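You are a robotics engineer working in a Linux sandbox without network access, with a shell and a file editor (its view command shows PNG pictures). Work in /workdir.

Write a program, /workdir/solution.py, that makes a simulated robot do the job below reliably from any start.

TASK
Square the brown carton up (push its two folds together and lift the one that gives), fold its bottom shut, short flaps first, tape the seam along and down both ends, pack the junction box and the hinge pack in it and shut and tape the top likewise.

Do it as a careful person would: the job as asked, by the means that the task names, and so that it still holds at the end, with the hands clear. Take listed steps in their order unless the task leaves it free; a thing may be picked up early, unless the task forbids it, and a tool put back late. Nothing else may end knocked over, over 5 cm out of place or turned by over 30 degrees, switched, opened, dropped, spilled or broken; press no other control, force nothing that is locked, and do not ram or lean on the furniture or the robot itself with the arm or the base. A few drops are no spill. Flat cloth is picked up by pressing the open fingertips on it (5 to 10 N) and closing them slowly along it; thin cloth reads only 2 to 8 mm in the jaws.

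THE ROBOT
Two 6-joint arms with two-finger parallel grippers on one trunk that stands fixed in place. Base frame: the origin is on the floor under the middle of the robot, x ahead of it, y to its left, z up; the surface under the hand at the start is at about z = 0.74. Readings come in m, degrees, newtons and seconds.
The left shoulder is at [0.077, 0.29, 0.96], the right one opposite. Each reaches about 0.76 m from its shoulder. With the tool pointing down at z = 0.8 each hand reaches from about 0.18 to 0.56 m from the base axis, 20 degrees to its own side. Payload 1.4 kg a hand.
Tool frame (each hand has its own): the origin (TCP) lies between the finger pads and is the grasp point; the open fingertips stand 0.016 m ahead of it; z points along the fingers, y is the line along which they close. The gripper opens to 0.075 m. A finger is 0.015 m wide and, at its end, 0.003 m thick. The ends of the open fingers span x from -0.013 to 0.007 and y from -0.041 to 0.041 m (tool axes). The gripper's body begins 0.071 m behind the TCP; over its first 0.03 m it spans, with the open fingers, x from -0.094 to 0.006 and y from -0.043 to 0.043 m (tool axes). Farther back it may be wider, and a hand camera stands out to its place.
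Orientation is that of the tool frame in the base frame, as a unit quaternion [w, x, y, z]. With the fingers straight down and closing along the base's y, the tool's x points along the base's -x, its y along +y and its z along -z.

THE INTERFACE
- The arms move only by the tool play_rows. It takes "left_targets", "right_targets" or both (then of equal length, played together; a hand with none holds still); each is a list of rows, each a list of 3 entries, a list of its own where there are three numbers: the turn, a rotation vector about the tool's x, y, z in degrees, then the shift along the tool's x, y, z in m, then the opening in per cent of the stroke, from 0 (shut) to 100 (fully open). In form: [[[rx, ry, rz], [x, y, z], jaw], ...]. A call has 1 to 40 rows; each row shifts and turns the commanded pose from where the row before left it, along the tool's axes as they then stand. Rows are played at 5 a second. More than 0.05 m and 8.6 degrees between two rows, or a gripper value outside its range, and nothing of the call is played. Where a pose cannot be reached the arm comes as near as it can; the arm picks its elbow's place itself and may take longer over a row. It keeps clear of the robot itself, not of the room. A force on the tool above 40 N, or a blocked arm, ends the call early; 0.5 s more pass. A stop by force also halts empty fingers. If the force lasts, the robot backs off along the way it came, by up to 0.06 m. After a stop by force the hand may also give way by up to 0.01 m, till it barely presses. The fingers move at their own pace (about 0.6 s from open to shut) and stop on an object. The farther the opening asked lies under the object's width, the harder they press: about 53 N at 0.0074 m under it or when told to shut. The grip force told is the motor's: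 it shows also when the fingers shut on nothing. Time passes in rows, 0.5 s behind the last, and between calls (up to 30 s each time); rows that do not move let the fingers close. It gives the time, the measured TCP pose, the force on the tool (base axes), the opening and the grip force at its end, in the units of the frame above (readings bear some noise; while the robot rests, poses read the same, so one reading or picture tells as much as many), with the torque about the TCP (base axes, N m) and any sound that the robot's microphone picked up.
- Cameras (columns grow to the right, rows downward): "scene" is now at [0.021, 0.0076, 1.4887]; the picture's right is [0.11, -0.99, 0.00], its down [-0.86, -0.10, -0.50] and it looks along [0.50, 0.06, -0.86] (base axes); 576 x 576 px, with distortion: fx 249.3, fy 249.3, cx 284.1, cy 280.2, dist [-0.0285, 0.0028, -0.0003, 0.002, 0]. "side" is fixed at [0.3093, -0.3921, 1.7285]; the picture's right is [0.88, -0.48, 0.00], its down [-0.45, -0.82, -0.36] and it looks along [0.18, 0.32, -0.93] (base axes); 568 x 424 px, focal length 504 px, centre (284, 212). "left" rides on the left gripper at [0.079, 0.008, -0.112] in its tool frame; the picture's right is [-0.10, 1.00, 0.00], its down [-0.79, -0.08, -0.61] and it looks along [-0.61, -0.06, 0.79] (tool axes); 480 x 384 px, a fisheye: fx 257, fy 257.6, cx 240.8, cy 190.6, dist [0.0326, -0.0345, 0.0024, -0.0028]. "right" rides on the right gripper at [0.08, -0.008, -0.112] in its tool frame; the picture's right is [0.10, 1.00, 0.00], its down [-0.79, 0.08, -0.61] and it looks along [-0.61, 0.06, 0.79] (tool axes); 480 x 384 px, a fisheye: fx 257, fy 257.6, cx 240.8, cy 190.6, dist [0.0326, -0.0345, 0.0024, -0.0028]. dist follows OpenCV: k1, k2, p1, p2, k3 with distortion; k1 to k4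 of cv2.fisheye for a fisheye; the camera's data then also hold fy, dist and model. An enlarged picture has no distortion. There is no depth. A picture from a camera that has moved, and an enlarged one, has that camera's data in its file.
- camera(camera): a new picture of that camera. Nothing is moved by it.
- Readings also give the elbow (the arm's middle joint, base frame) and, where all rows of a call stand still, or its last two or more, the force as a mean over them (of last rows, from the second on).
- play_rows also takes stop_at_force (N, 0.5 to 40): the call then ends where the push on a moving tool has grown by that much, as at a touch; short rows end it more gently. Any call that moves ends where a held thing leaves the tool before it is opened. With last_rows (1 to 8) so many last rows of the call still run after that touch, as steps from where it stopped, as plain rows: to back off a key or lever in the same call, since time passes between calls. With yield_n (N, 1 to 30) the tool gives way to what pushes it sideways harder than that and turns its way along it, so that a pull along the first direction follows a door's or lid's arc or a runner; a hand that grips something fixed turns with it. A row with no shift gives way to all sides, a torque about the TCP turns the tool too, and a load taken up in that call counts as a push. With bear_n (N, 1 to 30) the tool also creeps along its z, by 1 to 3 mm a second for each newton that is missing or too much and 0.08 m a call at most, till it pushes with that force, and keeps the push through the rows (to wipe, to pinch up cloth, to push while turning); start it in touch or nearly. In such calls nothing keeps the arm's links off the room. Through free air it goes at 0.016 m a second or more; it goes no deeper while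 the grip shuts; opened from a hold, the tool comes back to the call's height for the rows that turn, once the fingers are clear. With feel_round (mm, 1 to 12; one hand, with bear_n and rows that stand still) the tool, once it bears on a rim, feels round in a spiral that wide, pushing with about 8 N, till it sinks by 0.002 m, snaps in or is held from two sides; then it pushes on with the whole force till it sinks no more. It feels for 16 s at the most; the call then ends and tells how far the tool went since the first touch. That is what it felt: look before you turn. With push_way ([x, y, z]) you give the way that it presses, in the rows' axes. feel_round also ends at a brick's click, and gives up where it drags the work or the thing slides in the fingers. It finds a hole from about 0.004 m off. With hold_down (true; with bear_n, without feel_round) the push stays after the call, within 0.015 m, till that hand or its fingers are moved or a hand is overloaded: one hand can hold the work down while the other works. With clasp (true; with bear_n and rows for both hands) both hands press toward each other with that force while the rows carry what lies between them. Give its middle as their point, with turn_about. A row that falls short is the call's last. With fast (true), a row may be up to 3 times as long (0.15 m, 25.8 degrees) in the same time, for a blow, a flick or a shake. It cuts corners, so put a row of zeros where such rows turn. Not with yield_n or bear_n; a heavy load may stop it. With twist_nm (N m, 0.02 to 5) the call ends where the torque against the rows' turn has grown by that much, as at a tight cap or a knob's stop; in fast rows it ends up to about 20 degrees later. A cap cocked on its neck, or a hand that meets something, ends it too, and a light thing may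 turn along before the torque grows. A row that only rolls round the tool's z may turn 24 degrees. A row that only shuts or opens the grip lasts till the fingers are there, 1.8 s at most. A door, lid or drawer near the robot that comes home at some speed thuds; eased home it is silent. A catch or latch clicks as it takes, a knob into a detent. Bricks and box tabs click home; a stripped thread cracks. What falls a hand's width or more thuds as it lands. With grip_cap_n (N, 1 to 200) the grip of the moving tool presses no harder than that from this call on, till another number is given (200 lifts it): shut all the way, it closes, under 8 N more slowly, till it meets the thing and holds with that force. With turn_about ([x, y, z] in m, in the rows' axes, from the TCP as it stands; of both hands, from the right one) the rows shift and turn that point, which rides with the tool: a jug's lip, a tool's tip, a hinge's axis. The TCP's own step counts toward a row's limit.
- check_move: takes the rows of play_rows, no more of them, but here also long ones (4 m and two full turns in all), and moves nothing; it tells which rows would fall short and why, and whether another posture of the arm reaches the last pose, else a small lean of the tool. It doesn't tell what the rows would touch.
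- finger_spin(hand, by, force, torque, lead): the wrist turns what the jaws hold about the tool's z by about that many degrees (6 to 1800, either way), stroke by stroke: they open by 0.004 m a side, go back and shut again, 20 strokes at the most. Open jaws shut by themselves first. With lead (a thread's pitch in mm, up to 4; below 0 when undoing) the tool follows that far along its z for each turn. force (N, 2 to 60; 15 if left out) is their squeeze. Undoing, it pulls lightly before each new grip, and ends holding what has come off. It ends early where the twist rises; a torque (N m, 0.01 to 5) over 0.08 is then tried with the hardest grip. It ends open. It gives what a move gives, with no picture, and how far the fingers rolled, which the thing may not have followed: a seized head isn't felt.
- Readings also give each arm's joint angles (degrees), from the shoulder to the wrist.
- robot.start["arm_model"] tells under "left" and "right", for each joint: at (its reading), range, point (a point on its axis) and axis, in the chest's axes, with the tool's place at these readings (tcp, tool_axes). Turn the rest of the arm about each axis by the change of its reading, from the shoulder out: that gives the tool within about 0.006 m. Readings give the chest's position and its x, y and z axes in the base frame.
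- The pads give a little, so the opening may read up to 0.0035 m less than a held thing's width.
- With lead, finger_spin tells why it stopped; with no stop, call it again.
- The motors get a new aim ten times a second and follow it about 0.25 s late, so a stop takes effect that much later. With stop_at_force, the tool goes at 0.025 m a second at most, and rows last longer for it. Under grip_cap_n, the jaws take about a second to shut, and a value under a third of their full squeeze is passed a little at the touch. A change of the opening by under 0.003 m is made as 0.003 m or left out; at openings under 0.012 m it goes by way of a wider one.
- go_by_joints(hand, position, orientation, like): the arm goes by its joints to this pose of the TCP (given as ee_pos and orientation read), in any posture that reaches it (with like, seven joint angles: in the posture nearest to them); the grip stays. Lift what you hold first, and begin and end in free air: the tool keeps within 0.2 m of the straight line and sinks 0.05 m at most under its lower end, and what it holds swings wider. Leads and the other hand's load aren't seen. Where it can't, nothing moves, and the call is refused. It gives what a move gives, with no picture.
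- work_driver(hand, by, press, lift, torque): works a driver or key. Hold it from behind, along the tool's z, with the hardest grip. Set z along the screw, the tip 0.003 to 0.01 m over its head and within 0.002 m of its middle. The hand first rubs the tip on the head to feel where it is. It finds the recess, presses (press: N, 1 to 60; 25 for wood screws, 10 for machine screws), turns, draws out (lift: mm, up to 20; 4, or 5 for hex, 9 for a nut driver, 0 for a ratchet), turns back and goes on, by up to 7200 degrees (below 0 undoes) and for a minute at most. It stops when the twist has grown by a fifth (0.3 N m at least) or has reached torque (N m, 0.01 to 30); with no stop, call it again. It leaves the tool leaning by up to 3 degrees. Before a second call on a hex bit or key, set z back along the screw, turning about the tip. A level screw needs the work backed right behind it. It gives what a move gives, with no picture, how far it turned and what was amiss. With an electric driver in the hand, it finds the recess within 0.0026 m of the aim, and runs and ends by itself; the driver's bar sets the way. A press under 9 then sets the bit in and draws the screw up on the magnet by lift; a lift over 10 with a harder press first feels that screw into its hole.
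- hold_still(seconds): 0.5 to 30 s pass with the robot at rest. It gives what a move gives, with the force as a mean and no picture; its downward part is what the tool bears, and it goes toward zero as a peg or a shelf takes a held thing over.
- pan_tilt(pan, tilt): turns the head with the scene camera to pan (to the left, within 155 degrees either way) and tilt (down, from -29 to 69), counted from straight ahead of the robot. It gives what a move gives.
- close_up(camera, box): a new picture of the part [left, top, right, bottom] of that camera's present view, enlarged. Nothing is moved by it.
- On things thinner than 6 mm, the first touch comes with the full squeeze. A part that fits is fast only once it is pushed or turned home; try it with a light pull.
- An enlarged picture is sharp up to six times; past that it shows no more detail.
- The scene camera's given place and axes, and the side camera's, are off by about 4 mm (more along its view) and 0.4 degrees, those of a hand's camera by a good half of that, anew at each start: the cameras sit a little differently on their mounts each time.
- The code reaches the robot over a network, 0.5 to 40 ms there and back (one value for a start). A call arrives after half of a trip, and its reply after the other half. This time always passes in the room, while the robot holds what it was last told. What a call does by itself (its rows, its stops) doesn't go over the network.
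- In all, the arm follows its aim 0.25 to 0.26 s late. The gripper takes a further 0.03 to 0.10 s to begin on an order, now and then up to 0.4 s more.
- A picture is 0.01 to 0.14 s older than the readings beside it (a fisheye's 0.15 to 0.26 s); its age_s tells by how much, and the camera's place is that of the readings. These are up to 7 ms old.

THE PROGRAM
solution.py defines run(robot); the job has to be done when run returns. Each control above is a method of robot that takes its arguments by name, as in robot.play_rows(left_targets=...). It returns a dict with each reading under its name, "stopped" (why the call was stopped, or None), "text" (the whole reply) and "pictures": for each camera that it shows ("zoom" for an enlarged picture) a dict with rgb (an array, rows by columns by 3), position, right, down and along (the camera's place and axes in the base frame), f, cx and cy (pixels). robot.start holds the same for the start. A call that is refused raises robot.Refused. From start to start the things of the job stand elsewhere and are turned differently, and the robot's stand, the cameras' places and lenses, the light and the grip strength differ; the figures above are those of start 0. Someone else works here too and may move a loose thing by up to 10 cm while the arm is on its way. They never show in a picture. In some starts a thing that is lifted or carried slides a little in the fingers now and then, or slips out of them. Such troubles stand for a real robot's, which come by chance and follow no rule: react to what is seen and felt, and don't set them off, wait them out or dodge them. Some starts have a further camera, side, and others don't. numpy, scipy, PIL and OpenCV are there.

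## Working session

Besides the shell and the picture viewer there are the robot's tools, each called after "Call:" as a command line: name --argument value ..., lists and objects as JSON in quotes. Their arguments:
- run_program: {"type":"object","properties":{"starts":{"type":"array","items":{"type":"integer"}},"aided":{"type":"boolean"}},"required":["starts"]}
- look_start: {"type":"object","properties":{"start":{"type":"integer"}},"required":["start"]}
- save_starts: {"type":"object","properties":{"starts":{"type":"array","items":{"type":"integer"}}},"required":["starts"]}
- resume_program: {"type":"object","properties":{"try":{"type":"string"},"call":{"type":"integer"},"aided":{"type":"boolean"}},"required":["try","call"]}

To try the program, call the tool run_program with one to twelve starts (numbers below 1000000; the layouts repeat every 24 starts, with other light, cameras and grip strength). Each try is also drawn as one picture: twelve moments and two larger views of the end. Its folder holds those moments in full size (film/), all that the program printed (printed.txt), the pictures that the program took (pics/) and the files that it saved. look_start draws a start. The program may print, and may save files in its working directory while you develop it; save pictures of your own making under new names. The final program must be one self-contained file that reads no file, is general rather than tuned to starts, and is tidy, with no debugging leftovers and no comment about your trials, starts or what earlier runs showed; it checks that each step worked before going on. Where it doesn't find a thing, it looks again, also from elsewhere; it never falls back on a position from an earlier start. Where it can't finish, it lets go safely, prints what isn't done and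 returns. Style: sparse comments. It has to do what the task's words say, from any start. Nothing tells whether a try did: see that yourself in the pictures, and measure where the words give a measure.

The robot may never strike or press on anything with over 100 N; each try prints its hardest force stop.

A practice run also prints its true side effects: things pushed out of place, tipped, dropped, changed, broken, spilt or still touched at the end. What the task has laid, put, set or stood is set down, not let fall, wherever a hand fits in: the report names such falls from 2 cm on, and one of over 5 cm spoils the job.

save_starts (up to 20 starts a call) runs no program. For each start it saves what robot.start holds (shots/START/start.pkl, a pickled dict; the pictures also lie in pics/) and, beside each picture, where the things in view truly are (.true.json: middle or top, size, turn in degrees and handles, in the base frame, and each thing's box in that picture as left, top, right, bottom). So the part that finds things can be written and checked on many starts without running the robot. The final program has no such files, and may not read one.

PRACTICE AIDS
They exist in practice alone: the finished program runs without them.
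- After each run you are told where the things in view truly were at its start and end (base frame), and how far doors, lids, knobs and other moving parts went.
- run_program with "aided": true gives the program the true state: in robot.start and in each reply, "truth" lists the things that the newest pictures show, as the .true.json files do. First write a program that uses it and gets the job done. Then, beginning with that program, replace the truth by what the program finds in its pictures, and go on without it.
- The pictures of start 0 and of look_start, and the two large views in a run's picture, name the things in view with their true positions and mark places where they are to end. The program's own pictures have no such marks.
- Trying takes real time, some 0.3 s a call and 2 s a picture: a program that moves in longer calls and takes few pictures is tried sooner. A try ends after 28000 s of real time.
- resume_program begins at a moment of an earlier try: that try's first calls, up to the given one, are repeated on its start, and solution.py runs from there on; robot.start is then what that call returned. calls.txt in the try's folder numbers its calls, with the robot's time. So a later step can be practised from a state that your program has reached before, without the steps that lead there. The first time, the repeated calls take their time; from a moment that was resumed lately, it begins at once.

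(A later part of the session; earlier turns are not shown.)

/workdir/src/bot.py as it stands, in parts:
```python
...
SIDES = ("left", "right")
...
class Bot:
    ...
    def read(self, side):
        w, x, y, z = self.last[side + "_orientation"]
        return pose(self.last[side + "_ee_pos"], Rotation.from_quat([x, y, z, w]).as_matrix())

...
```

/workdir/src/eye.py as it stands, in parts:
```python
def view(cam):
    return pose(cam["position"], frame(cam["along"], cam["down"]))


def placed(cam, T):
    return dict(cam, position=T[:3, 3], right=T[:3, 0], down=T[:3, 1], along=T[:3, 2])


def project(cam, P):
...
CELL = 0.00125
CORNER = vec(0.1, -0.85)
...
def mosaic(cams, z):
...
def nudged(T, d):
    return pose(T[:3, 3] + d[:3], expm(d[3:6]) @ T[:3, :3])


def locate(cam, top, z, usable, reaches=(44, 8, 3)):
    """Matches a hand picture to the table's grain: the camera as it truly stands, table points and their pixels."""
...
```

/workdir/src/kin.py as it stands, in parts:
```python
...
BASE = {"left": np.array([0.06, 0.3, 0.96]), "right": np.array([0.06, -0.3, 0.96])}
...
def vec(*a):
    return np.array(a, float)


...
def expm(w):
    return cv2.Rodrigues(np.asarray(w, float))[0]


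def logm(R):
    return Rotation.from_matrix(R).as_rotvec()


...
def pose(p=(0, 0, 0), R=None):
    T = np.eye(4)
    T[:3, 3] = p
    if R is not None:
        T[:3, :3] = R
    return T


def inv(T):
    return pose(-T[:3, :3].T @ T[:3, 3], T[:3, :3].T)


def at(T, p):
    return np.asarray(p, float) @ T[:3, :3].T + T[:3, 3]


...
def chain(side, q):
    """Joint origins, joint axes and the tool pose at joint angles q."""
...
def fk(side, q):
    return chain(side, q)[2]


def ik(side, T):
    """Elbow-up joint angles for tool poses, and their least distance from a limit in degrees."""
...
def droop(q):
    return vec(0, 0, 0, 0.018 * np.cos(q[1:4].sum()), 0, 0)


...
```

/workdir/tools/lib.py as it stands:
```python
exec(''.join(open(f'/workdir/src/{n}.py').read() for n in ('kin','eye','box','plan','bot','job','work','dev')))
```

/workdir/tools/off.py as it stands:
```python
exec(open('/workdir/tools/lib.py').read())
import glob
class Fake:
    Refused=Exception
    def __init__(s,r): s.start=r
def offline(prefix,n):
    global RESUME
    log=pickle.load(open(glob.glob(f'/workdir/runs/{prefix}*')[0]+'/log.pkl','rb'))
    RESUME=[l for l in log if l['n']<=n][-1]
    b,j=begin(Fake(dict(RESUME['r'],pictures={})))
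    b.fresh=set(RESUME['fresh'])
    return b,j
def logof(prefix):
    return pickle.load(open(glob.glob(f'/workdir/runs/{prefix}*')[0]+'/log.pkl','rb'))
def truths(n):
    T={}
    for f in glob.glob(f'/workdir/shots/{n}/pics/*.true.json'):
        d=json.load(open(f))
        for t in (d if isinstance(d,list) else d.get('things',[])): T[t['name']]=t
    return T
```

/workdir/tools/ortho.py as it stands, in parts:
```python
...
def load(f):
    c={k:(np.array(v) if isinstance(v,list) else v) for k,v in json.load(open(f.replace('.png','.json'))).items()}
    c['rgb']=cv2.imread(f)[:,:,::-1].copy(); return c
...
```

Call:
run_program --starts '[10,3]' --aided true

```text
start 10: the program ran to its end; ended at 174 s after 168 calls; force stops 0; side effects: none; picture: runs/091_start10/film.png
truly, at the start (base frame, m): brown carton middle [0.485, -0.015, 0.75], turned -84.0 degrees; junction box middle [0.399, 0.188, 0.769], turned -84.0 degrees; brown carton inside top [0.446, -0.019, 0.822], turned -84.0 degrees; hinge pack middle [0.544, 0.283, 0.765], turned 23.0 degrees; brown carton right bottom flap middle [0.425, -0.192, 0.753], turned to -0.0 degrees (shut 90.0, open 0.0); red tape gun middle [0.555, -0.399, 0.777], turned 6.0 degrees; brown carton back bottom flap middle [0.418, -0.162, 0.759], turned to 0.0 degrees (shut 90.0, open 0.0); brown carton back wall middle [0.499, -0.154, 0.759], turned to 178.0 degrees (shut 90.0, open 0.0)
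truly, at the end (base frame, m): brown carton middle [0.485, -0.015, 0.75], turned -84.0 degrees; junction box middle [0.399, 0.188, 0.769], turned -84.0 degrees; brown carton inside top [0.446, -0.019, 0.822], turned -84.0 degrees; hinge pack middle [0.544, 0.283, 0.765], turned 23.0 degrees
truly, parts that move: brown carton right bottom flap turns from 90 (shut) to 0 (open) degrees: -0 at the start, -0 to -0 on the way, -0 at the end; brown carton back bottom flap turns from 90 (shut) to 0 (open) degrees: 0 at the start, 0 to 0 on the way, 0 at the end; brown carton back wall turns from 90 (shut) to 0 (open) degrees: 178 at the start, 178 to 178 on the way, 178 at the end; brown carton left bottom flap turns from 90 (shut) to 0 (open) degrees: 0 at the start, 0 to 0 on the way, 0 at the end; brown carton left wall turns from 90 (shut) to 0 (open) degrees: 2 at the start, 2 to 2 on the way, 2 at the end; brown carton front bottom flap turns from 90 (shut) to 0 (open) degrees: 0 at the start, 0 to 0 on the way, 0 at the end; brown carton left top flap turns from 90 (shut) to 0 (open) degrees: 0 at the start, 0 to 0 on the way, 0 at the end; brown carton front top flap turns from 90 (shut) to 0 (open) degrees: 0 at the start, 0 to 0 on the way, 0 at the end

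start 3: the program ran to its end; ended at 177 s after 168 calls; force stops 0; side effects: none; picture: runs/091_start3/film.png
truly, at the start (base frame, m): brown carton middle [0.521, -0.123, 0.734], turned -80.0 degrees; junction box middle [0.492, 0.115, 0.754], turned 33.0 degrees; brown carton inside top [0.482, -0.13, 0.806], turned -80.0 degrees; hinge pack middle [0.594, 0.157, 0.75], turned -89.0 degrees; brown carton back bottom flap middle [0.466, -0.275, 0.743], turned to 0.0 degrees (shut 90.0, open 0.0); red tape gun middle [0.563, -0.5, 0.762], turned -12.0 degrees; brown carton back wall middle [0.546, -0.261, 0.743], turned to 178.0 degrees (shut 90.0, open 0.0)
truly, at the end (base frame, m): brown carton middle [0.521, -0.123, 0.734], turned -80.0 degrees; junction box middle [0.492, 0.115, 0.754], turned 33.0 degrees; brown carton inside top [0.482, -0.13, 0.806], turned -80.0 degrees; hinge pack middle [0.594, 0.157, 0.75], turned -89.0 degrees
truly, parts that move: brown carton back bottom flap turns from 90 (shut) to 0 (open) degrees: 0 at the start, 0 to 0 on the way, 0 at the end; brown carton back wall turns from 90 (shut) to 0 (open) degrees: 178 at the start, 178 to 178 on the way, 178 at the end; brown carton front bottom flap turns from 90 (shut) to 0 (open) degrees: 0 at the start, 0 to 0 on the way, 0 at the end; brown carton left bottom flap turns from 90 (shut) to 0 (open) degrees: 0 at the start, 0 to 0 on the way, 0 at the end; brown carton back top flap turns from 90 (shut) to 0 (open) degrees: 0 at the start, 0 to 0 on the way, 0 at the end; brown carton left wall turns from 90 (shut) to 0 (open) degrees: 2 at the start, 2 to 2 on the way, 2 at the end; brown carton front top flap turns from 90 (shut) to 0 (open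) degrees: 0 at the start, 0 to 0 on the way, 0 at the end; brown carton left top flap turns from 90 (shut) to 0 (open) degrees: 0 at the start, 0 to 0 on the way, 0 at the end
```

```bash
cd /workdir; cat runs/09[12]*/out.txt | cut -c1-200
```

```text
calib [372, 274, 254, 272, 54, 56, 26, 120, 148] z 0.7504865024663367 0.748 [array([-0.6,  0.6, -0.7, -1.2, -2. , -0.5]), array([ 0.5, -0.8,  0.1, -2.2,  1.2,  0.4])]
calib [363, 308, 192, 65, 90, 159, 33] z 0.7466340317511189 0.733 [array([-1. , -0. , -0. ,  1. , -0.9,  1.6]), array([-0. ,  0.5,  0.6,  5.5, -2.2, -1.1])]
```

```bash
cd /workdir; cat > /tmp/t.py <<'E'
exec(open('/workdir/tools/off.py').read())
import sys
d=sys.argv[1]
D=pickle.load(open(f'runs/{d}/cal.pkl','rb'))
top,usable=D['top']; out=[]
t=time.time()
for s,q,mount,cam,drag in D['shots']:
    T=fk(s,q+D['offset'][s]+droop(q))@mount
    f=locate(placed(cam,T),top,D['z'],usable,(24,6,3))
    if f: out.append((s,q,mount,{k:v for k,v in cam.items() if k!='rgb'},f[1],f[2],drag,view(f[0])))
print(d,time.time()-t,[len(o[4]) for o in out])
pickle.dump((D['scene'],D['z'],out,D['offset']),open(f'/tmp/{d}.pkl','wb'))
E
python3 /tmp/t.py 091_start10 & python3 /tmp/t.py 091_start3; wait
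```

```text
091_start10 36.698705196380615 [145, 227, 236, 111, 123, 97, 218, 92, 114, 84, 117, 28, 117, 164, 143, 38, 107, 23, 81, 152, 243, 142, 193, 54, 309, 75, 99, 120, 203, 86, 285, 33, 263, 215, 103, 160, 114, 36, 214, 115, 73, 128, 267, 21, 322, 93, 177, 164, 121, 227, 148, 87, 424, 115, 333, 85, 161, 102, 194, 35, 203, 59, 140, 181, 69, 108, 283, 36, 140, 185, 253, 91]
091_start3 39.97075533866882 [199, 95, 247, 83, 166, 33, 313, 35, 167, 46, 213, 29, 195, 164, 158, 41, 149, 27, 95, 166, 260, 66, 265, 20, 317, 47, 150, 76, 259, 40, 319, 25, 301, 113, 142, 73, 219, 24, 242, 42, 113, 115, 315, 50, 313, 34, 147, 102, 167, 153, 343, 37, 308, 45, 197, 58, 346, 74, 268, 93, 239, 109, 205, 25, 217, 25, 273, 109, 163, 39, 289]
```

```bash
cd /workdir; cat > /tmp/t2.py <<'E'
exec(open('/workdir/tools/off.py').read())
import sys
def torques(s,q):
    P,A,T=chain(s,q)
    masses=[(1,(P[1]+P[2])/2,1.2),(2,(P[2]+P[3])/2,0.9),(3,P[4],0.45),(5,at(T,(-0.03,0,-0.105)),1.0)]
    tau=np.zeros(6)
    for k,c,m in masses:
        tau[:k+1]+=np.cross(A[:k+1],c-P[:k+1])[:,2]*-9.81*m
    return tau
def fit(d,ztrue,feat,show=False):
    scene,z,shots,off=pickle.load(open(f'/tmp/{d}.pkl','rb'))
    shots=[s for s in shots if len(s[4])>45]
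    rows=[];rhs=[];W=[]
    eye=scene['position']; k=(eye[2]-ztrue)/(eye[2]-z)
    nf=feat('left',shots[0][1],shots[0][6]).shape[1]
    for s,q,mount,cam,pts,px,drag,V in shots:
        V=V.copy(); V[:3,3]=eye+(V[:3,3]-eye)*k
        P,A,T=chain(s,q); M=V@inv(mount); p=T[:3,3]
        e=np.r_[M[:3,3]-p,logm(M[:3,:3]@T[:3,:3].T)]
        J=np.r_[np.cross(A,p-P).T,A.T]
        rigid=lambda c,R:np.block([[R,np.cross(R.T,p-c).T],[np.zeros((3,3)),R]])
        arm=np.c_[J,rigid(at(T,mount[:3,3]),T[:3,:3]),J@feat(s,q,drag)]
        rows.append(np.c_[rigid(eye,np.eye(3)),np.r_[V[:3,3]-eye,0,0,0],arm*(s=='left'),arm*(s=='right')]); rhs.append(e)
    sp=np.r_[[0.01]*3,[0.01]*3,0.01,([0.02,0.02,0.02,0.06,0.06,0.06]+[0.002]*3+[0.004]*3+[0.03]*nf)*2]
    w=1/vec(.001,.001,.001,.005,.005,.005)
    Aa=np.array(rows)*w[:,None]; bb=np.array(rhs)*w
    x=np.linalg.lstsq(np.r_[Aa.reshape(-1,len(sp)),np.diag(1/sp)],np.r_[bb.ravel(),0*sp],rcond=None)[0]
    r=(bb-Aa@x)/w
    print(d,len(shots),'rms mm',(r[:,:3].std(0)*1000).round(1),'deg',np.degrees(r[:,3:].std(0)).round(2),'max',(np.linalg.norm(r[:,:3],axis=1).max()*1000).round(1))
    if show:
        print(' scene',(x[:7]*1000).round(1))
        for a in x[7:].reshape(2,-1): print(' off',np.degrees(a[:6]).round(1),'mount',(a[6:12]*1000).round(1),'\n   f',np.degrees(a[12:]).round(2).reshape(-1,6).tolist())
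    return shots,r
D=np.diag
models=dict(none=lambda s,q,d:np.zeros((6,6)),droop=lambda s,q,d:D(droop(q)/0.018),flex=lambda s,q,d:D(torques(s,q)),
 flexback=lambda s,q,d:np.c_[D(torques(s,q)),D(np.tanh(torques(s,q)/0.15))],
 flexdrag=lambda s,q,d:np.c_[D(torques(s,q)),D(d)],
 flexlin=lambda s,q,d:np.c_[D(torques(s,q)),D(q)],
 flexsin=lambda s,q,d:np.c_[D(torques(s,q)),D(np.sin(q)),D(np.cos(q))])
if __name__=="__main__":
  for n,f in models.items():
    print(n)
    for d,z in (('091_start10',0.748),('091_start3',0.733)): fit(d,z,f,n in('flex','flexback'))
E
python3 /tmp/t2.py
```

```text
none
091_start10 64 rms mm [0.7 1.  0.8] deg [0.17 0.18 0.16] max 2.5
091_start3 55 rms mm [2.6 1.5 1.6] deg [0.23 0.2  0.18] max 8.8
droop
091_start10 64 rms mm [0.6 1.  0.7] deg [0.16 0.13 0.16] max 2.6
091_start3 55 rms mm [2.6 1.6 1.6] deg [0.22 0.17 0.18] max 9.1
flex
091_start10 64 rms mm [0.5 0.9 0.7] deg [0.11 0.13 0.15] max 2.5
 scene [ -7.6  -2.2  -3.8   0.4 -22.6  -3.8  -5.1]
 off [ 0.1  0.8  0.2 -1.1 -1.4 -0.2] mount [ 1.8  1.1 -1.6  1.4 -0.3 -0.5] 
   f [[0.0, 0.02, 0.04, 0.57, 1.09, 0.55]]
 off [ 0.8  0.1  1.  -2.4  1.2  0.4] mount [ 0.1  0.7 -2.5  2.8  3.6 -0.3] 
   f [[0.0, 0.07, -0.15, 0.84, 1.55, 0.05]]
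091_start3 55 rms mm [2.5 1.5 1.2] deg [0.22 0.2  0.17] max 8.5
 scene [ 17.7  -1.1 -24.    5.   -4.7  18.6 -19.7]
 off [-1.2 -1.2  1.1  2.7 -0.2  2.9] mount [ 2.4  1.3 -1.8  0.2  0.9 -0.4] 
   f [[-0.0, 0.06, -0.32, 0.62, -0.11, 1.46]]
 off [-2.3  2.2 -6.8 14.6 -2.3 -2.5] mount [ 0.9 -0.5  4.5  1.9  0.2  0. ] 
   f [[0.0, -0.11, 0.39, -0.08, 2.6, 1.25]]
flexback
091_start10 64 rms mm [0.5 0.9 0.7] deg [0.11 0.13 0.15] max 2.5
 scene [ -8.   -2.2  -3.8   0.2 -23.4  -3.7  -5.1]
 off [ 0.1  0.3  0.1 -1.1 -1.4 -0.2] mount [ 1.8  1.1 -1.6  1.6 -0.2 -0.5] 
   f [[0.0, 0.02, 0.04, 0.44, -0.01, 0.05], [0.0, 0.61, 0.13, 0.05, 0.24, 0.19]]
 off [ 0.8  0.1  0.4 -2.4  1.2  0.4] mount [ 0.2  0.7 -2.4  2.7  3.9 -0.3] 
   f [[0.0, 0.07, -0.18, 0.51, -0.11, 0.03], [-0.0, 0.12, 0.79, 0.14, 0.4, 0.03]]
091_start3 55 rms mm [2.3 1.5 1.2] deg [0.22 0.2  0.17] max 8.6
 scene [ 16.1  -0.9 -22.9   4.3  -6.7  16.7 -19.5]
 off [-1.  -0.3  0.4  2.5 -0.3  2.9] mount [ 2.5  1.3 -1.6  0.7  1.3 -0.3] 
   f [[-0.0, 0.07, -0.34, 0.38, -1.43, 0.21], [0.0, -0.72, 0.92, 0.12, 0.36, 0.39]]
 off [-2.1  1.  -3.  14.3 -2.3 -2.4] mount [ 1.  -0.5  4.2  0.7  1.   0. ] 
   f [[-0.0, -0.17, 0.93, -1.56, 0.26, 0.08], [-0.0, 2.21, -6.65, 0.7, 0.62, 0.36]]
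flexdrag
091_start10 64 rms mm [0.4 0.7 0.6] deg [0.09 0.12 0.1 ] max 2.5
091_start3 55 rms mm [2.1 1.1 0.9] deg [0.2  0.17 0.14] max 9.1
flexlin
091_start10 64 rms mm [0.5 0.9 0.7] deg [0.11 0.13 0.14] max 2.5
091_start3 55 rms mm [1.2 1.3 1.3] deg [0.16 0.17 0.16] max 5.6
flexsin
091_start10 64 rms mm [0.5 0.9 0.7] deg [0.11 0.12 0.14] max 2.4
091_start3 55 rms mm [1.2 1.3 1.3] deg [0.14 0.17 0.15] max 5.8
```

```bash
cd /workdir; cat > /tmp/t3.py <<'E'
exec(open('/workdir/tools/off.py').read())
import sys
from scipy.sparse import lil_matrix
def cal(scene,z,shots,zs=0.01,ps=0.001,rs=0.004):
    spread = np.r_[[0.004] * 3, [0.007] * 3, zs, ([0.012, 0.012, 0.02, 0.05, 0.04, 0.05] + [0.002] * 3 + [0.004] * 3) * 2, ([ps] * 3 + [rs] * 3) * len(shots)]
    def one(x,y,shot):
        side, q, mount, cam, rays, pixels=shot
        arm=x[7 + 12 * SIDES.index(side):]; eye=scene["position"]+x[:3]
        ray = rays @ expm(x[3:6]).T
        T = nudged(fk(side, q + arm[:6] + droop(q)), y) @ nudged(mount, arm[6:])
        return (project(placed(cam, T), eye + ray * (z + x[6] - eye[2]) / ray[:, 2:]) - pixels).ravel() / 0.35
    x=np.zeros(len(spread))
    for it in range(6):
        H=np.diag(1/spread**2); g=x/spread**2; res=[]
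        for i,s in enumerate(shots):
            idx=np.r_[0:7,7+12*SIDES.index(s[0])+np.arange(12),31+6*i+np.arange(6)]
            f=lambda x:one(x,x[31+6*i:],s); r=f(x); J=[]
            for k in idx:
                y=x.copy(); y[k]+=1e-6; J.append((f(y)-r)/1e-6)
            J=np.array(J); w=1/np.sqrt(1+(r/3)**2) if it>1 else 1+0*r
            H[np.ix_(idx,idx)]+=(J*w)@J.T; g[idx]+=(J*w)@r; res.append(r.std()*0.35)
        x=x-np.linalg.solve(H,g)
    return x,np.array(res),np.sqrt(np.diag(np.linalg.inv(H)))
def load(d):
    scene,z,shots,off=pickle.load(open(f'/tmp/{d}.pkl','rb'))
    s0=json.load(open(sorted(glob.glob(f'runs/{d}/pics/*scene.json'))[-1]))
    s0={k:np.array(v) if isinstance(v,list) else v for k,v in s0.items()}
    sh=[]
    for s in shots:
        some=slice(None,None,len(s[4])//30+1)
        sh.append((*s[:4],at(inv(view(scene)),s[4][some])@view(s0)[:3,:3].T,s[5][some]))
    return s0,sh,scene,off
if __name__=="__main__":
  for d,zt in (('091_start10',0.748),('091_start3',0.733)):
    s0,sh,scene,off=load(d)
    print('survey moved scene',(scene['position']-s0['position'])*1000,logm(view(scene)[:3,:3]@view(s0)[:3,:3].T)*1000,[np.degrees(o).round(1) for o in off.values()])
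    for name,sub,z,zs in (('all,z',sh,zt,1e-4),('all',sh,0.74,0.01),('a',sh[:12],0.74,0.01),('b',sh[12:24],0.74,0.01),('c',sh[24:48],0.74,0.01),('d',sh[48:],0.74,0.01)):
        x,res,sd=cal(s0,z,sub,zs)
        print(name,'scene',(x[:6]*1000).round(1),'dz',round((z+x[6]-zt)*1000,1),'±',round(sd[6]*1000,1),np.degrees(x[7:13]).round(1),np.degrees(x[19:25]).round(1),'px',np.median(res).round(2),res.max().round(2),(x[31:].reshape(-1,6).std(0)*1000).round(1))
E
python3 /tmp/t3.py
```

```text
survey moved scene [10.9833 -0.8249 -1.2315] [-3.7754  5.5548  9.1812] [array([-0.6,  0.6, -0.7, -1.2, -2. , -0.5]), array([ 0.5, -0.8,  0.1, -2.2,  1.2,  0.4])]
all,z scene [ 8.3  1.6  4.6 -4.2  9.  13.7] dz -0.0 ± 0.1 [ 0.1 -0.2  0.4 -1.  -1.7 -0.1] [ 0.8 -0.3  0.1 -2.3  1.1  0.3] px 0.2 0.57 [0.5 0.9 0.8 4.1 1.9 3. ]
all scene [ 7.9  1.7  2.2 -4.2  9.  13.4] dz -3.3 ± 1.1 [ 0.2 -0.   0.7 -1.5 -1.7 -0.1] [ 0.7 -0.1  0.4 -2.8  1.1  0.2] px 0.2 0.57 [0.6 0.9 0.8 4.1 1.9 3. ]
a scene [ 8.7  0.7  2.3 -3.7 10.1  8.1] dz -3.0 ± 2.1 [-0.1  0.2  0.1 -1.  -1.6 -0. ] [ 0.4 -0.4  0.6 -2.7  1.   0.1] px 0.2 0.34 [0.4 0.7 0.5 2.9 1.6 2.1]
b scene [ 6.4  1.8  0.  -5.2  9.  11.1] dz -6.1 ± 2.7 [-0.  -0.1  0.9 -1.5 -1.6 -0.1] [ 0.5 -0.2  0.5 -2.8  1.2  0.1] px 0.25 0.57 [0.4 0.9 0.7 4.8 2.3 3.2]
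c scene [ 7.9  1.7  0.4 -4.1  7.1 12.2] dz -3.6 ± 1.9 [ 0.1  0.2  0.3 -1.3 -1.8 -0.1] [ 0.7 -0.3  0.4 -2.7  1.2  0.3] px 0.21 0.37 [0.6 0.9 0.7 3.3 1.8 3.1]
d scene [ 7.4  0.9  2.3 -3.9  9.  10.1] dz -4.1 ± 1.8 [-0.   0.1  0.5 -1.6 -1.7 -0.1] [ 0.3 -0.3  0.7 -3.   1.   0. ] px 0.18 0.3 [0.6 0.8 0.9 4.3 2.  3. ]
survey moved scene [-0.3755 -1.846  -3.246 ] [-4.7733  1.8085  2.5679] [array([-1. , -0. , -0. ,  1. , -0.9,  1.6]), array([-0. ,  0.5,  0.6,  5.5, -2.2, -1.1])]
all,z scene [-21.9   3.   14.3  -9.    1.5 -19.3] dz 0.1 ± 0.1 [-0.9 -0.6  0.7  1.2 -0.5  3.2] [-2.2  1.8 -4.4 12.9 -2.  -2.4] px 0.2 0.63 [2.7 1.8 1.8 4.1 4.1 3. ]
all scene [-21.    2.8  21.4  -9.    1.5 -18.9] dz 10.2 ± 1.1 [-1.  -1.2 -0.3  2.8 -0.5  3.1] [-2.   1.3 -5.4 14.4 -2.1 -2.3] px 0.2 0.65 [2.6 1.8 1.7 4.  3.9 3. ]
a scene [-15.7   4.4  14.6  -8.    0.5 -14.5] dz 7.2 ± 2.6 [-0.4 -0.5 -0.3  2.1 -0.6  3.5] [-1.2  1.7 -4.3 12.4 -2.3 -1.7] px 0.2 0.54 [3.4 1.  1.7 4.7 6.  3.4]
b scene [-24.3  -3.1  14.5  -8.7  -0.8 -13.5] dz 1.4 ± 2.8 [-1.4 -0.8  0.7  1.5 -0.5  2.5] [-2.5  1.9 -2.9 11.2 -1.7 -2.9] px 0.2 0.37 [1.9 1.4 1.4 2.9 2.2 1.4]
c scene [-16.    3.8  15.7  -7.9   3.5 -14.1] dz 9.3 ± 1.7 [-0.7 -1.2  0.1  2.6 -0.5  3.1] [-1.   1.2 -4.3 13.4 -2.2 -1.7] px 0.2 0.59 [2.4 1.8 1.8 4.8 4.3 3.2]
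d scene [-21.9   3.3  16.2  -9.1   2.7 -27.5] dz 7.5 ± 1.7 [-1.6 -1.2  0.5  2.1 -0.4  3. ] [-2.7  0.5 -3.3 13.3 -2.1 -2.5] px 0.19 0.31 [2.5 1.5 1.3 2.7 3.2 2.6]
```

```bash
cd /workdir; cat > /tmp/t4.py <<'E'
__name__='x'
exec(open('/tmp/t3.py').read())
d='091_start3'
l=logof(d)[12]; r=l['r']
for s in SIDES:
    w,x,y,z=r[s+'_orientation']; print(np.degrees(ik(s,pose(r[s+'_ee_pos'],Rotation.from_quat([x,y,z,w]).as_matrix()))[0]).round(1),r[s+'_joint angles'])
s0,sh,scene,off=load(d)
for s in SIDES:
    x,res,sd=cal(s0,0.733,[a for a in sh if a[0]==s],0.01)
    print(s,(x[:7]*1000).round(1),np.degrees(x[7:13]).round(1),np.degrees(x[19:25]).round(1),(x[31:].reshape(-1,6).std(0)*1000).round(1))
scene,z,shots,off=pickle.load(open(f'/tmp/{d}.pkl','rb'))
for s,q,mount,cam,pts,px,drag,V in shots[:24]:
    if s=='right':
        T=fk(s,q); M=V@inv(mount); print(np.degrees(q).round(),len(pts),((M-T)[:3,3]*1000).round(),np.degrees(logm(T[:3,:3].T@M[:3,:3])).round(1))
D=pickle.load(open(f'runs/{d}/cal.pkl','rb'))
top=D['top'][0]
s=shots[1]; cam=[c for c in D['shots'] if np.allclose(c[1],s[1])][0][3]
im=mosaic([placed(cam,s[7])],z)
for p in s[4]: cv2.circle(im,(int((p[1]-CORNER[1])/CELL),int((p[0]-CORNER[0])/CELL)),2,(0,255,0),-1)
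cv2.imwrite('v/a.png',cv2.resize(np.vstack([top[::-1,::-1,::-1],im[::-1,::-1,::-1]]),None,fx=0.7,fy=0.7,interpolation=cv2.INTER_AREA))
E
python3 /tmp/t4.py
```

```text
[-36.6  41.7 -23.6  61.   -5.7  41.6] [36.6, 41.7, 0.0, 66.5, 61.0, 95.8, -41.6]
[-22.3   7.9  27.5  37.4  -5.2  28.6] [-22.2, 7.8, 0.0, 117.5, 37.3, 84.9, 28.6]
left [-9.2 -0.9  4.1 -7.1  0.3  7.8 -0.1] [ 0.1 -0.3  0.6  1.1 -0.5  2.8] [0. 0. 0. 0. 0. 0.] [0.5 0.8 0.6 2.9 1.9 2.6]
right [-28.6  11.2  42.7  -8.6   2.9 -14.7  15.8] [0. 0. 0. 0. 0. 0.] [-1.5  1.1 -6.6 15.8 -2.1 -2. ] [2.8 1.8 2.  4.2 4.5 3.5]
[ -6.  41. -23.  55.  12.  50.] 95 [-37.  13.  -3.] [ 6.6  9.  -3.6]
[-16.  22.   8.  57. -31.  -6.] 83 [-9. 20.  9.] [-2.7  8.3  3.8]
[-22.   8.  27.  37.  -5.  29.] 33 [-5. 26. -4.] [ 2.9 10.1 -0.8]
[  5.  39. -16.  58.  20.  65.] 35 [-37.   2.   3.] [ 6.9  5.9 -4.3]
[  5.  36. -11.  45.   1.  -9.] 46 [-29.   3.  -6.] [-3.8 10.2 -1.2]
[ -3.  38.  -6.  39.  11. -30.] 29 [-28.  10.  -9.] [-7.   6.3 -2.9]
[-18.  51. -39.  73.  -6. -12.] 164 [-34.  26.   7.] [-4.2  9.7 -0.1]
[  4.  18.  10.  61.  -7. -38.] 41 [-14.   8.   6.] [-7.8  6.4  0.2]
[  4.  21.  17.  49.  -6. -31.] 27 [-16.   8.   9.] [-7.   7.3 -0.1]
[-14.  39. -10.  54.   3. -22.] 166 [-25.  24.   6.] [-6.1  8.7 -1.8]
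[-19.  50. -30.  63.   1.  38.] 66 [-35.  24.   6.] [ 4.8  9.7 -1.5]
[ 5. 30. -7. 65.  6. 57.] 20 [-24.   1.   6.] [ 7.3  8.2 -2.2]
```

View /workdir/v/a.png

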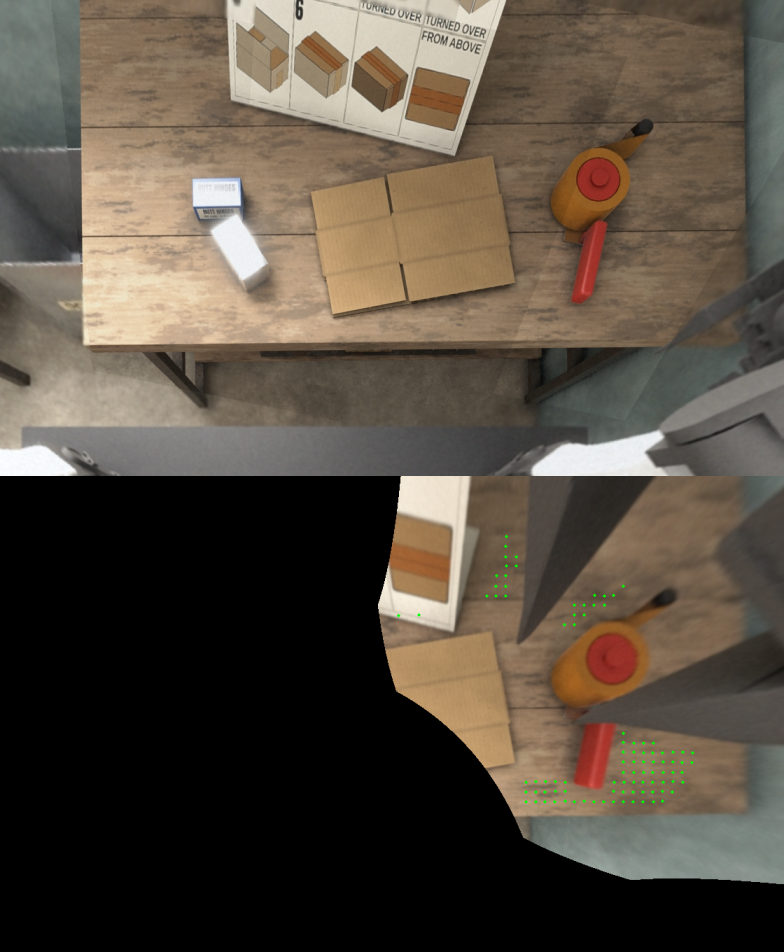

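```bash
cd /workdir; cat > /tmp/t4.py <<'E'
__name__='x'
exec(open('/tmp/t3.py').read()); exec(open('/tmp/t2.py').read())
d='091_start3'
s0,sh,scene,off=load(d)
x,res,sd=cal(s0,0.733,[a for a in sh if a[0]=='left'],0.01)
eye=s0['position']+x[:3]; z=0.733
data=[]
for s,q,mount,cam,rays,px in sh:
    if s=='left': continue
    ray=rays@expm(x[3:6]).T; P=eye+ray*(z-eye[2])/ray[:,2:]
    V=fk(s,q)@mount
    f=least_squares(lambda d:(project(placed(cam,nudged(V,d)),P)-px).ravel(),np.zeros(6))
    M=nudged(V,f.x)@inv(mount); T=fk(s,q)
    dq=np.degrees(ik(s,M)[0]-q)
    data.append((q,dq)); 
    if len(data)<20: print(np.degrees(q).round(),dq.round(1),f.fun.std().round(2),(f.x[:3]*1000).round())
print({k:v for k,v in cam.items()}); print(mount)
E
python3 /tmp/t4.py
```

```text
[ -6.  41. -23.  55.  12.  50.] [-0.2  5.1 -7.7 13.5 -2.4 -1.9] 0.2 [-16.   0.   9.]
[-16.  22.   8.  57. -31.  -6.] [ 0.9  6.5 -7.8 11.  -1.8 -0.8] 0.21 [ 8.  3. 13.]
[-22.   8.  27.  37.  -5.  29.] [ 2.2  8.2 -8.  10.2 -1.5 -0. ] 0.26 [11.  6.  8.]
[  5.  39. -16.  58.  20.  65.] [-0.5  1.9 -2.4  9.3 -2.1 -2.3] 0.28 [-22.  -5.   7.]
[  5.  36. -11.  45.   1.  -9.] [-0.7  5.6 -7.5 12.7 -2.  -2.2] 0.14 [-6. -7.  7.]
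[ -3.  38.  -6.  39.  11. -30.] [-1.1  3.8 -3.9  8.9 -3.1 -2.8] 0.49 [-5. -9. -3.]
[-18.  51. -39.  73.  -6. -12.] [ 0.1  4.3 -6.5 12.7 -1.9 -1.5] 0.16 [-11.   3.  14.]
[  4.  18.  10.  61.  -7. -38.] [-0.8  6.8 -7.8 11.2 -1.8 -2.4] 0.21 [ 9. -5.  7.]
[  4.  21.  17.  49.  -6. -31.] [-0.9  5.5 -6.9 11.2 -2.1 -2.6] 0.36 [ 6. -6. 10.]
[-14.  39. -10.  54.   3. -22.] [ 0.4  5.1 -7.5 12.7 -2.1 -1.2] 0.21 [-1.  2. 12.]
[-19.  50. -30.  63.   1.  38.] [ 0.1  4.5 -6.9 12.9 -2.  -1.7] 0.17 [-12.   4.  15.]
[ 5. 30. -7. 65.  6. 57.] [-1.2  6.4 -8.3 12.5 -2.6 -2.9] 0.32 [-0. -8. 12.]
[  9.  43. -33.  75.  -1. -80.] [-0.6  4.9 -7.4 13.1 -2.  -1.9] 0.35 [-7. -4. -7.]
[ -5.  25.   3.  58.  -6. -21.] [ 0.3  5.6 -6.9 11.2 -1.8 -1.6] 0.29 [ 3.  0. 11.]
[ -3.  17.  18.  44.   4. -53.] [-0.5  6.7 -7.7 11.5 -2.6 -2.1] 0.27 [10. -3. -2.]
[ -9.  36. -12.  56. -19. -75.] [ 0.5  4.3 -6.  11.7 -1.8 -1. ] 0.19 [-8.  8. -7.]
[-16.  21.   7.  38.   2. -56.] [ 1.2  6.2 -7.1 11.4 -1.9 -0.8] 0.21 [ 8.  6. -8.]
[-10.  37.  -8.  34.   1.  48.] [-0.3  5.  -7.3 13.2 -1.9 -1.8] 0.15 [-12.  -1.   4.]
[  5.   8.  32.  38.   3. -68.] [-1.   8.3 -8.1 10.4 -2.1 -2.5] 0.28 [18. -3. -9.]
{'position': array([0.3604, 0.1588, 0.9756]), 'right': array([-0.2974,  0.9545,  0.0239]), 'down': array([0.6797, 0.1941, 0.7073]), 'along': array([ 0.6705,  0.2266, -0.7065]), 'f': 257.0, 'cx': 240.8, 'cy': 190.6, 'fy': 257.6, 'dist': array([ 0.0326, -0.0345,  0.0024, -0.0028]), 'model': 'fisheye', 'age_s': 0.221}
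[[-0.0969 -0.7869 -0.6094  0.0796]
 [ 0.9953 -0.077  -0.0588  0.0073]
 [-0.0007 -0.6122  0.7907 -0.1129]
 [ 0.      0.      0.      1.    ]]
```

```bash
cd /workdir; cat > /tmp/t4.py <<'E'
__name__='x'
exec(open('/tmp/t3.py').read()); exec(open('/tmp/t2.py').read())
d='091_start3'
s0,sh,scene,off=load(d)
x,res,sd=cal(s0,0.733,[a for a in sh if a[0]=='left'],0.01)
eye=s0['position']+x[:3]; z=0.733
R=[]
for s,q,mount,cam,rays,px in sh:
    if s=='left': continue
    ray=rays@expm(x[3:6]).T; P=eye+ray*(z-eye[2])/ray[:,2:]
    V=fk(s,q)@mount
    f=least_squares(lambda d:(project(placed(cam,nudged(V,d)),P)-px).ravel(),np.zeros(6))
    R.append((q,mount,nudged(V,f.x)))
print(mount if s=='right' else R[-1][1])
B=pose(BASE['right'])
def err(p,sp):
    p=p*sp; o=[]
    for q,m,V in R:
        T=nudged(B,p[6:12])@inv(B)@fk('right',q+p[:6]+droop(q)+p[18:24]*q)@nudged(m,p[12:18])
        o.append(np.r_[(T-V)[:3,3]/0.002,logm(T[:3,:3]@V[:3,:3].T)/0.005])
    return np.ravel(o)
for name,sp in dict(base_t=[.1]*6+[.05]*3+[0]*15,base_tr=[.1]*6+[.05]*6+[0]*12,mount=[.1]*6+[0]*6+[.05]*6+[0]*6,gain=[.1]*6+[0]*12+[.1]*6,all=[.1]*6+[.05]*18).items():
    sp=np.array(sp); f=least_squares(lambda p:np.r_[err(p,sp),p],np.zeros(24),loss='soft_l1'); p=f.x*sp
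    print(name,round(f.cost),np.degrees(p[:6]).round(1),(p[6:]*1000).round(),np.median(abs(f.fun[:-24].reshape(-1,6)),0).round(2))
D=pickle.load(open(f'runs/{d}/cal.pkl','rb'))
ims=[]
for s,q,m,cam,_ in D['shots'][:2]+D['shots'][5:6]:
    im=cam['rgb'][...,::-1].copy()
    for k in (-1,1): cv2.circle(im,tuple(project(cam,at(fk(s,q),(0,k*0.0375,0.016))).round().astype(int)),2,(0,0,255),-1)
    ims.append(im)
cv2.imwrite('v/a.png',np.hstack(ims))
E
python3 /tmp/t4.py
```

```text
[[ 0.099  -0.7871 -0.6088  0.0786]
 [ 0.9951  0.0778  0.0612 -0.0089]
 [-0.0008 -0.6118  0.791  -0.1123]
 [ 0.      0.      0.      1.    ]]
base_t 143 [-0.3 -0.6 -7.  17.9 -2.1 -2.1] [ 21.  -0. -41.   0.   0.   0.   0.   0.   0.   0.   0.   0.   0.   0.   0.   0.   0.   0.] [2.08 0.92 0.29 0.75 0.57 0.55]
base_tr 141 [-0.3 -1.2 -7.1 17.9 -2.2 -2.1] [ 21.  -0. -40.  -0.  11.  -1.   0.   0.   0.   0.   0.   0.   0.   0.   0.   0.   0.   0.] [2.04 0.89 0.31 0.71 0.52 0.56]
mount 204 [-0.   4.8 -8.7 14.1 -2.2 -1.5] [ 0. -0.  0. -0.  0.  0. -1. -3. 12.  3.  1. -5.  0.  0.  0.  0.  0.  0.] [1.31 2.05 1.9  0.77 0.52 0.54]
gain 165 [-0.3  8.  -7.1 10.3 -2.1 -1.9] [  0.   0.  -0.  -0.  -0.  -0.  -0.   0.   0.   0.   0.  -0. -30. -82. -36.  26. -16.  -0.] [0.82 1.37 0.85 0.43 1.23 0.7 ]
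all 117 [-0.2  1.  -3.8 14.3 -2.1 -1.6] [ 20.  -1. -21.   2.   5.  -1.  -1.  -2.   3.   1.  -0.  -6. -11. -52. -42.  -2. -16.   0.] [1.43 0.72 0.48 0.43 0.63 0.45]
```

View /workdir/v/a.png

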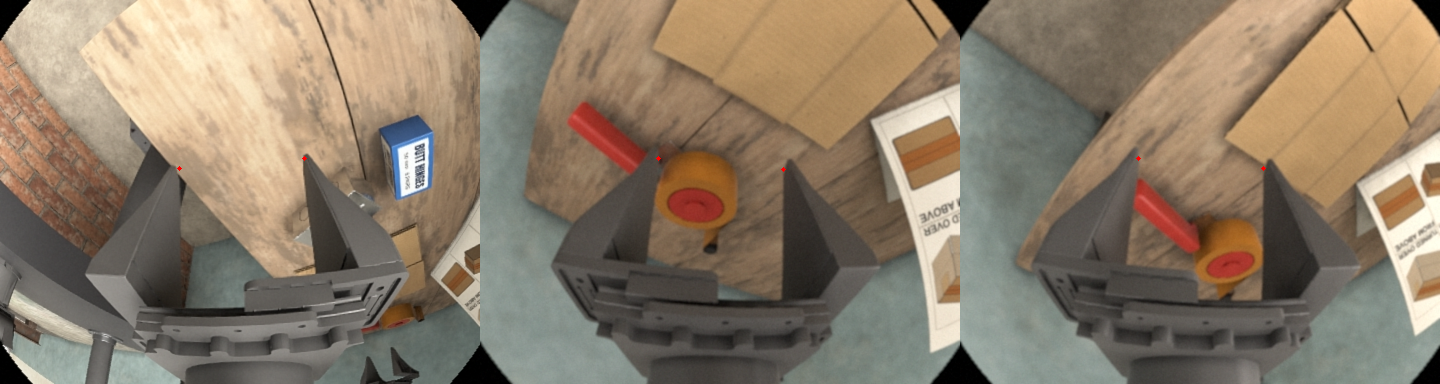

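```bash
cd /workdir; cat > /tmp/t4.py <<'E'
exec(open('/workdir/tools/off.py').read())
D=pickle.load(open(f'runs/091_start3/cal.pkl','rb'))
for s,q,m,cam,_ in D['shots'][:2]: print(s,{k:(v.shape if k=='rgb' else v) for k,v in cam.items() if k not in('right','down','along','position')})
ims=[]
for n in range(24):
    r=pickle.load(open(f'shots/{n}/start.pkl','rb'))
    for s in SIDES:
        cam=r['pictures'][s]; w,x,y,z=r[s+'_orientation']; T=pose(r[s+'_ee_pos'],Rotation.from_quat([x,y,z,w]).as_matrix())
        if n<4: print(n,s,cam['f'],cam['fy'],cam['cx'],cam['cy'],cam['dist'])
        im=cam['rgb'][...,::-1].copy()
        for k in (-1,1): cv2.circle(im,tuple(project(cam,at(T,(0,k*0.0375,0.016))).round().astype(int)),2,(0,0,255),-1)
        im=im[135:205,150:330].copy(); cv2.putText(im,f"{n}{s[0]}",(70,60),0,0.5,(0,255,255)); ims.append(im)
cv2.imwrite('v/a.png',np.vstack([np.hstack(ims[i:i+8]) for i in range(0,48,8)]))
E
python3 /tmp/t4.py
```

```text
left {'f': 257.0, 'cx': 240.8, 'cy': 190.6, 'fy': 257.6, 'dist': array([ 0.0326, -0.0345,  0.0024, -0.0028]), 'model': 'fisheye', 'age_s': 0.241, 'rgb': (384, 480, 3)}
right {'f': 257.0, 'cx': 240.8, 'cy': 190.6, 'fy': 257.6, 'dist': array([ 0.0326, -0.0345,  0.0024, -0.0028]), 'model': 'fisheye', 'age_s': 0.245, 'rgb': (384, 480, 3)}
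0 left 257.0 257.6 240.8 190.6 [ 0.0326 -0.0345  0.0024 -0.0028]
0 right 257.0 257.6 240.8 190.6 [ 0.0326 -0.0345  0.0024 -0.0028]
1 left 257.0 257.6 240.8 190.6 [ 0.0326 -0.0345  0.0024 -0.0028]
1 right 257.0 257.6 240.8 190.6 [ 0.0326 -0.0345  0.0024 -0.0028]
2 left 257.0 257.6 240.8 190.6 [ 0.0326 -0.0345  0.0024 -0.0028]
2 right 257.0 257.6 240.8 190.6 [ 0.0326 -0.0345  0.0024 -0.0028]
3 left 257.0 257.6 240.8 190.6 [ 0.0326 -0.0345  0.0024 -0.0028]
3 right 257.0 257.6 240.8 190.6 [ 0.0326 -0.0345  0.0024 -0.0028]
```

View /workdir/v/a.png

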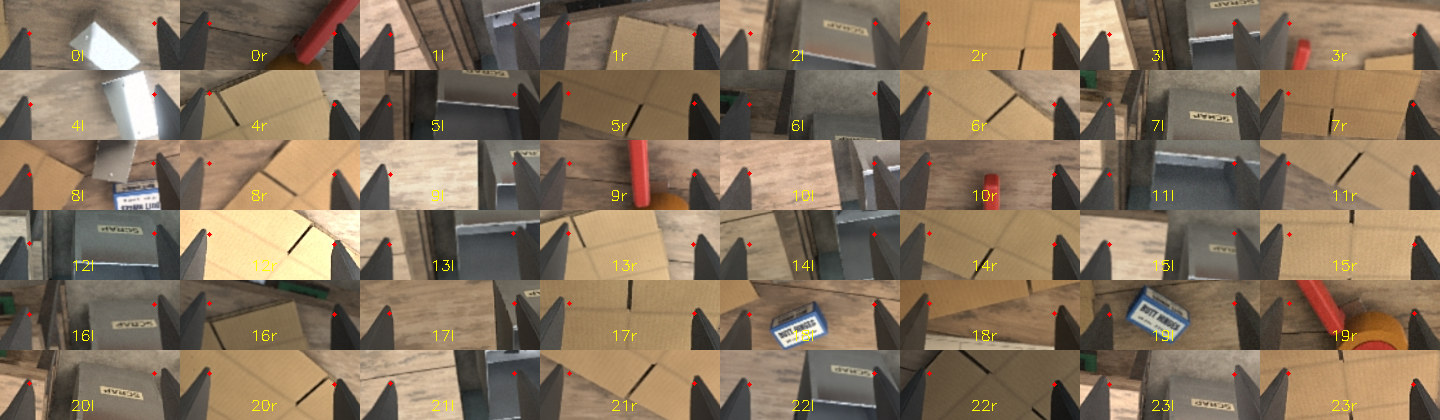

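```bash
cd /workdir; cat > /tmp/t4.py <<'E'
exec(open('/workdir/tools/off.py').read())
ims=[]
for n in range(24):
    r=pickle.load(open(f'shots/{n}/start.pkl','rb')); o=[]
    for s in SIDES:
        im=r['pictures'][s]['rgb']; g=cv2.GaussianBlur(im.astype(np.float32).mean(-1),(0,0),0.7)
        pts=[]
        for a in np.arange(0,360,3):
            rr=np.arange(300,200,-0.5); x,y=240+rr*np.cos(np.radians(a)),191+rr*np.sin(np.radians(a))
            ok=(x>1)&(x<478)&(y>1)&(y<382)
            if ok.sum()<10: continue
            v=cv2.remap(g,x[ok].astype(np.float32)[None],y[ok].astype(np.float32)[None],1)[0]
            if v[:4].max()<6 and v.max()>14:
                k=np.argmax(v>14); k=np.argmax(v>v[k:k+10].max()/2); pts.append((x[ok][k],y[ok][k]))
        pts=np.array(pts); f=least_squares(lambda p:np.hypot(*(pts-p[:2]).T)-p[2],[240,191,255],loss='soft_l1').x; o.append(f.round(1))
        if (n,s) in ((3,'right'),(5,'right'),(9,'left'),(11,'left'),(17,'right'),(0,'left')): ims.append(cv2.convertScaleAbs(im[...,::-1],alpha=1.5))
    print(n,*o,end=' | ')
cv2.imwrite('v/a.png',np.vstack([np.hstack(ims[i:i+3]) for i in (0,3)]))
E
python3 /tmp/t4.py
```

```text
0 [240.8 190.8 283.6] [240.9 190.4 283.6] | 1 [240.8 190.6 283.9] [240.8 190.6 283.8] | 2 [240.9 190.6 284. ] [241.1 190.4 283.8] | 3 [240.9 190.5 283.6] [240.9 190.5 284.1] | 4 [240.8 190.6 283.8] [240.9 190.5 283.6] | 5 [240.8 190.6 283.9] [240.7 190.5 283.7] | 6 [240.8 190.6 283.6] [240.9 190.6 284. ] | 7 [240.9 190.5 283.6] [240.7 190.8 283.3] | 8 [241.  190.5 283.8] [241.1 190.8 283.8] | 9 [240.8 190.4 283.6] [240.9 190.5 283.9] | 10 [241.  190.5 283.8] [240.9 190.5 283.6] | 11 [240.9 190.5 283.9] [240.8 190.6 283.9] | 12 [240.9 190.4 283.6] [240.8 190.4 283.5] | 13 [240.9 190.5 283.9] [240.7 190.5 283.8]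 | 14 [240.7 190.5 283.7] [240.8 190.4 283.8] | 15 [240.8 190.4 283.9] [240.9 190.5 283.6] | 16 [240.9 190.4 283.8] [240.9 190.5 283.9] | 17 [240.9 190.6 283.5] [240.9 190.5 283.6] | 18 [240.9 190.4 283.6] [240.9 190.5 283.7] | 19 [240.8 190.4 283.9] [240.7 190.5 283.8] | 20 [240.9 190.5 283.6] [240.6 190.6 283.8] | 21 [240.8 190.6 283.8] [240.9 190.5 283.7] | 22 [240.9 190.5 283.9] [240.9 190.6 283.5] | 23 [240.9 190.4 283.5] [240.9 190.5 283.4] | 
```

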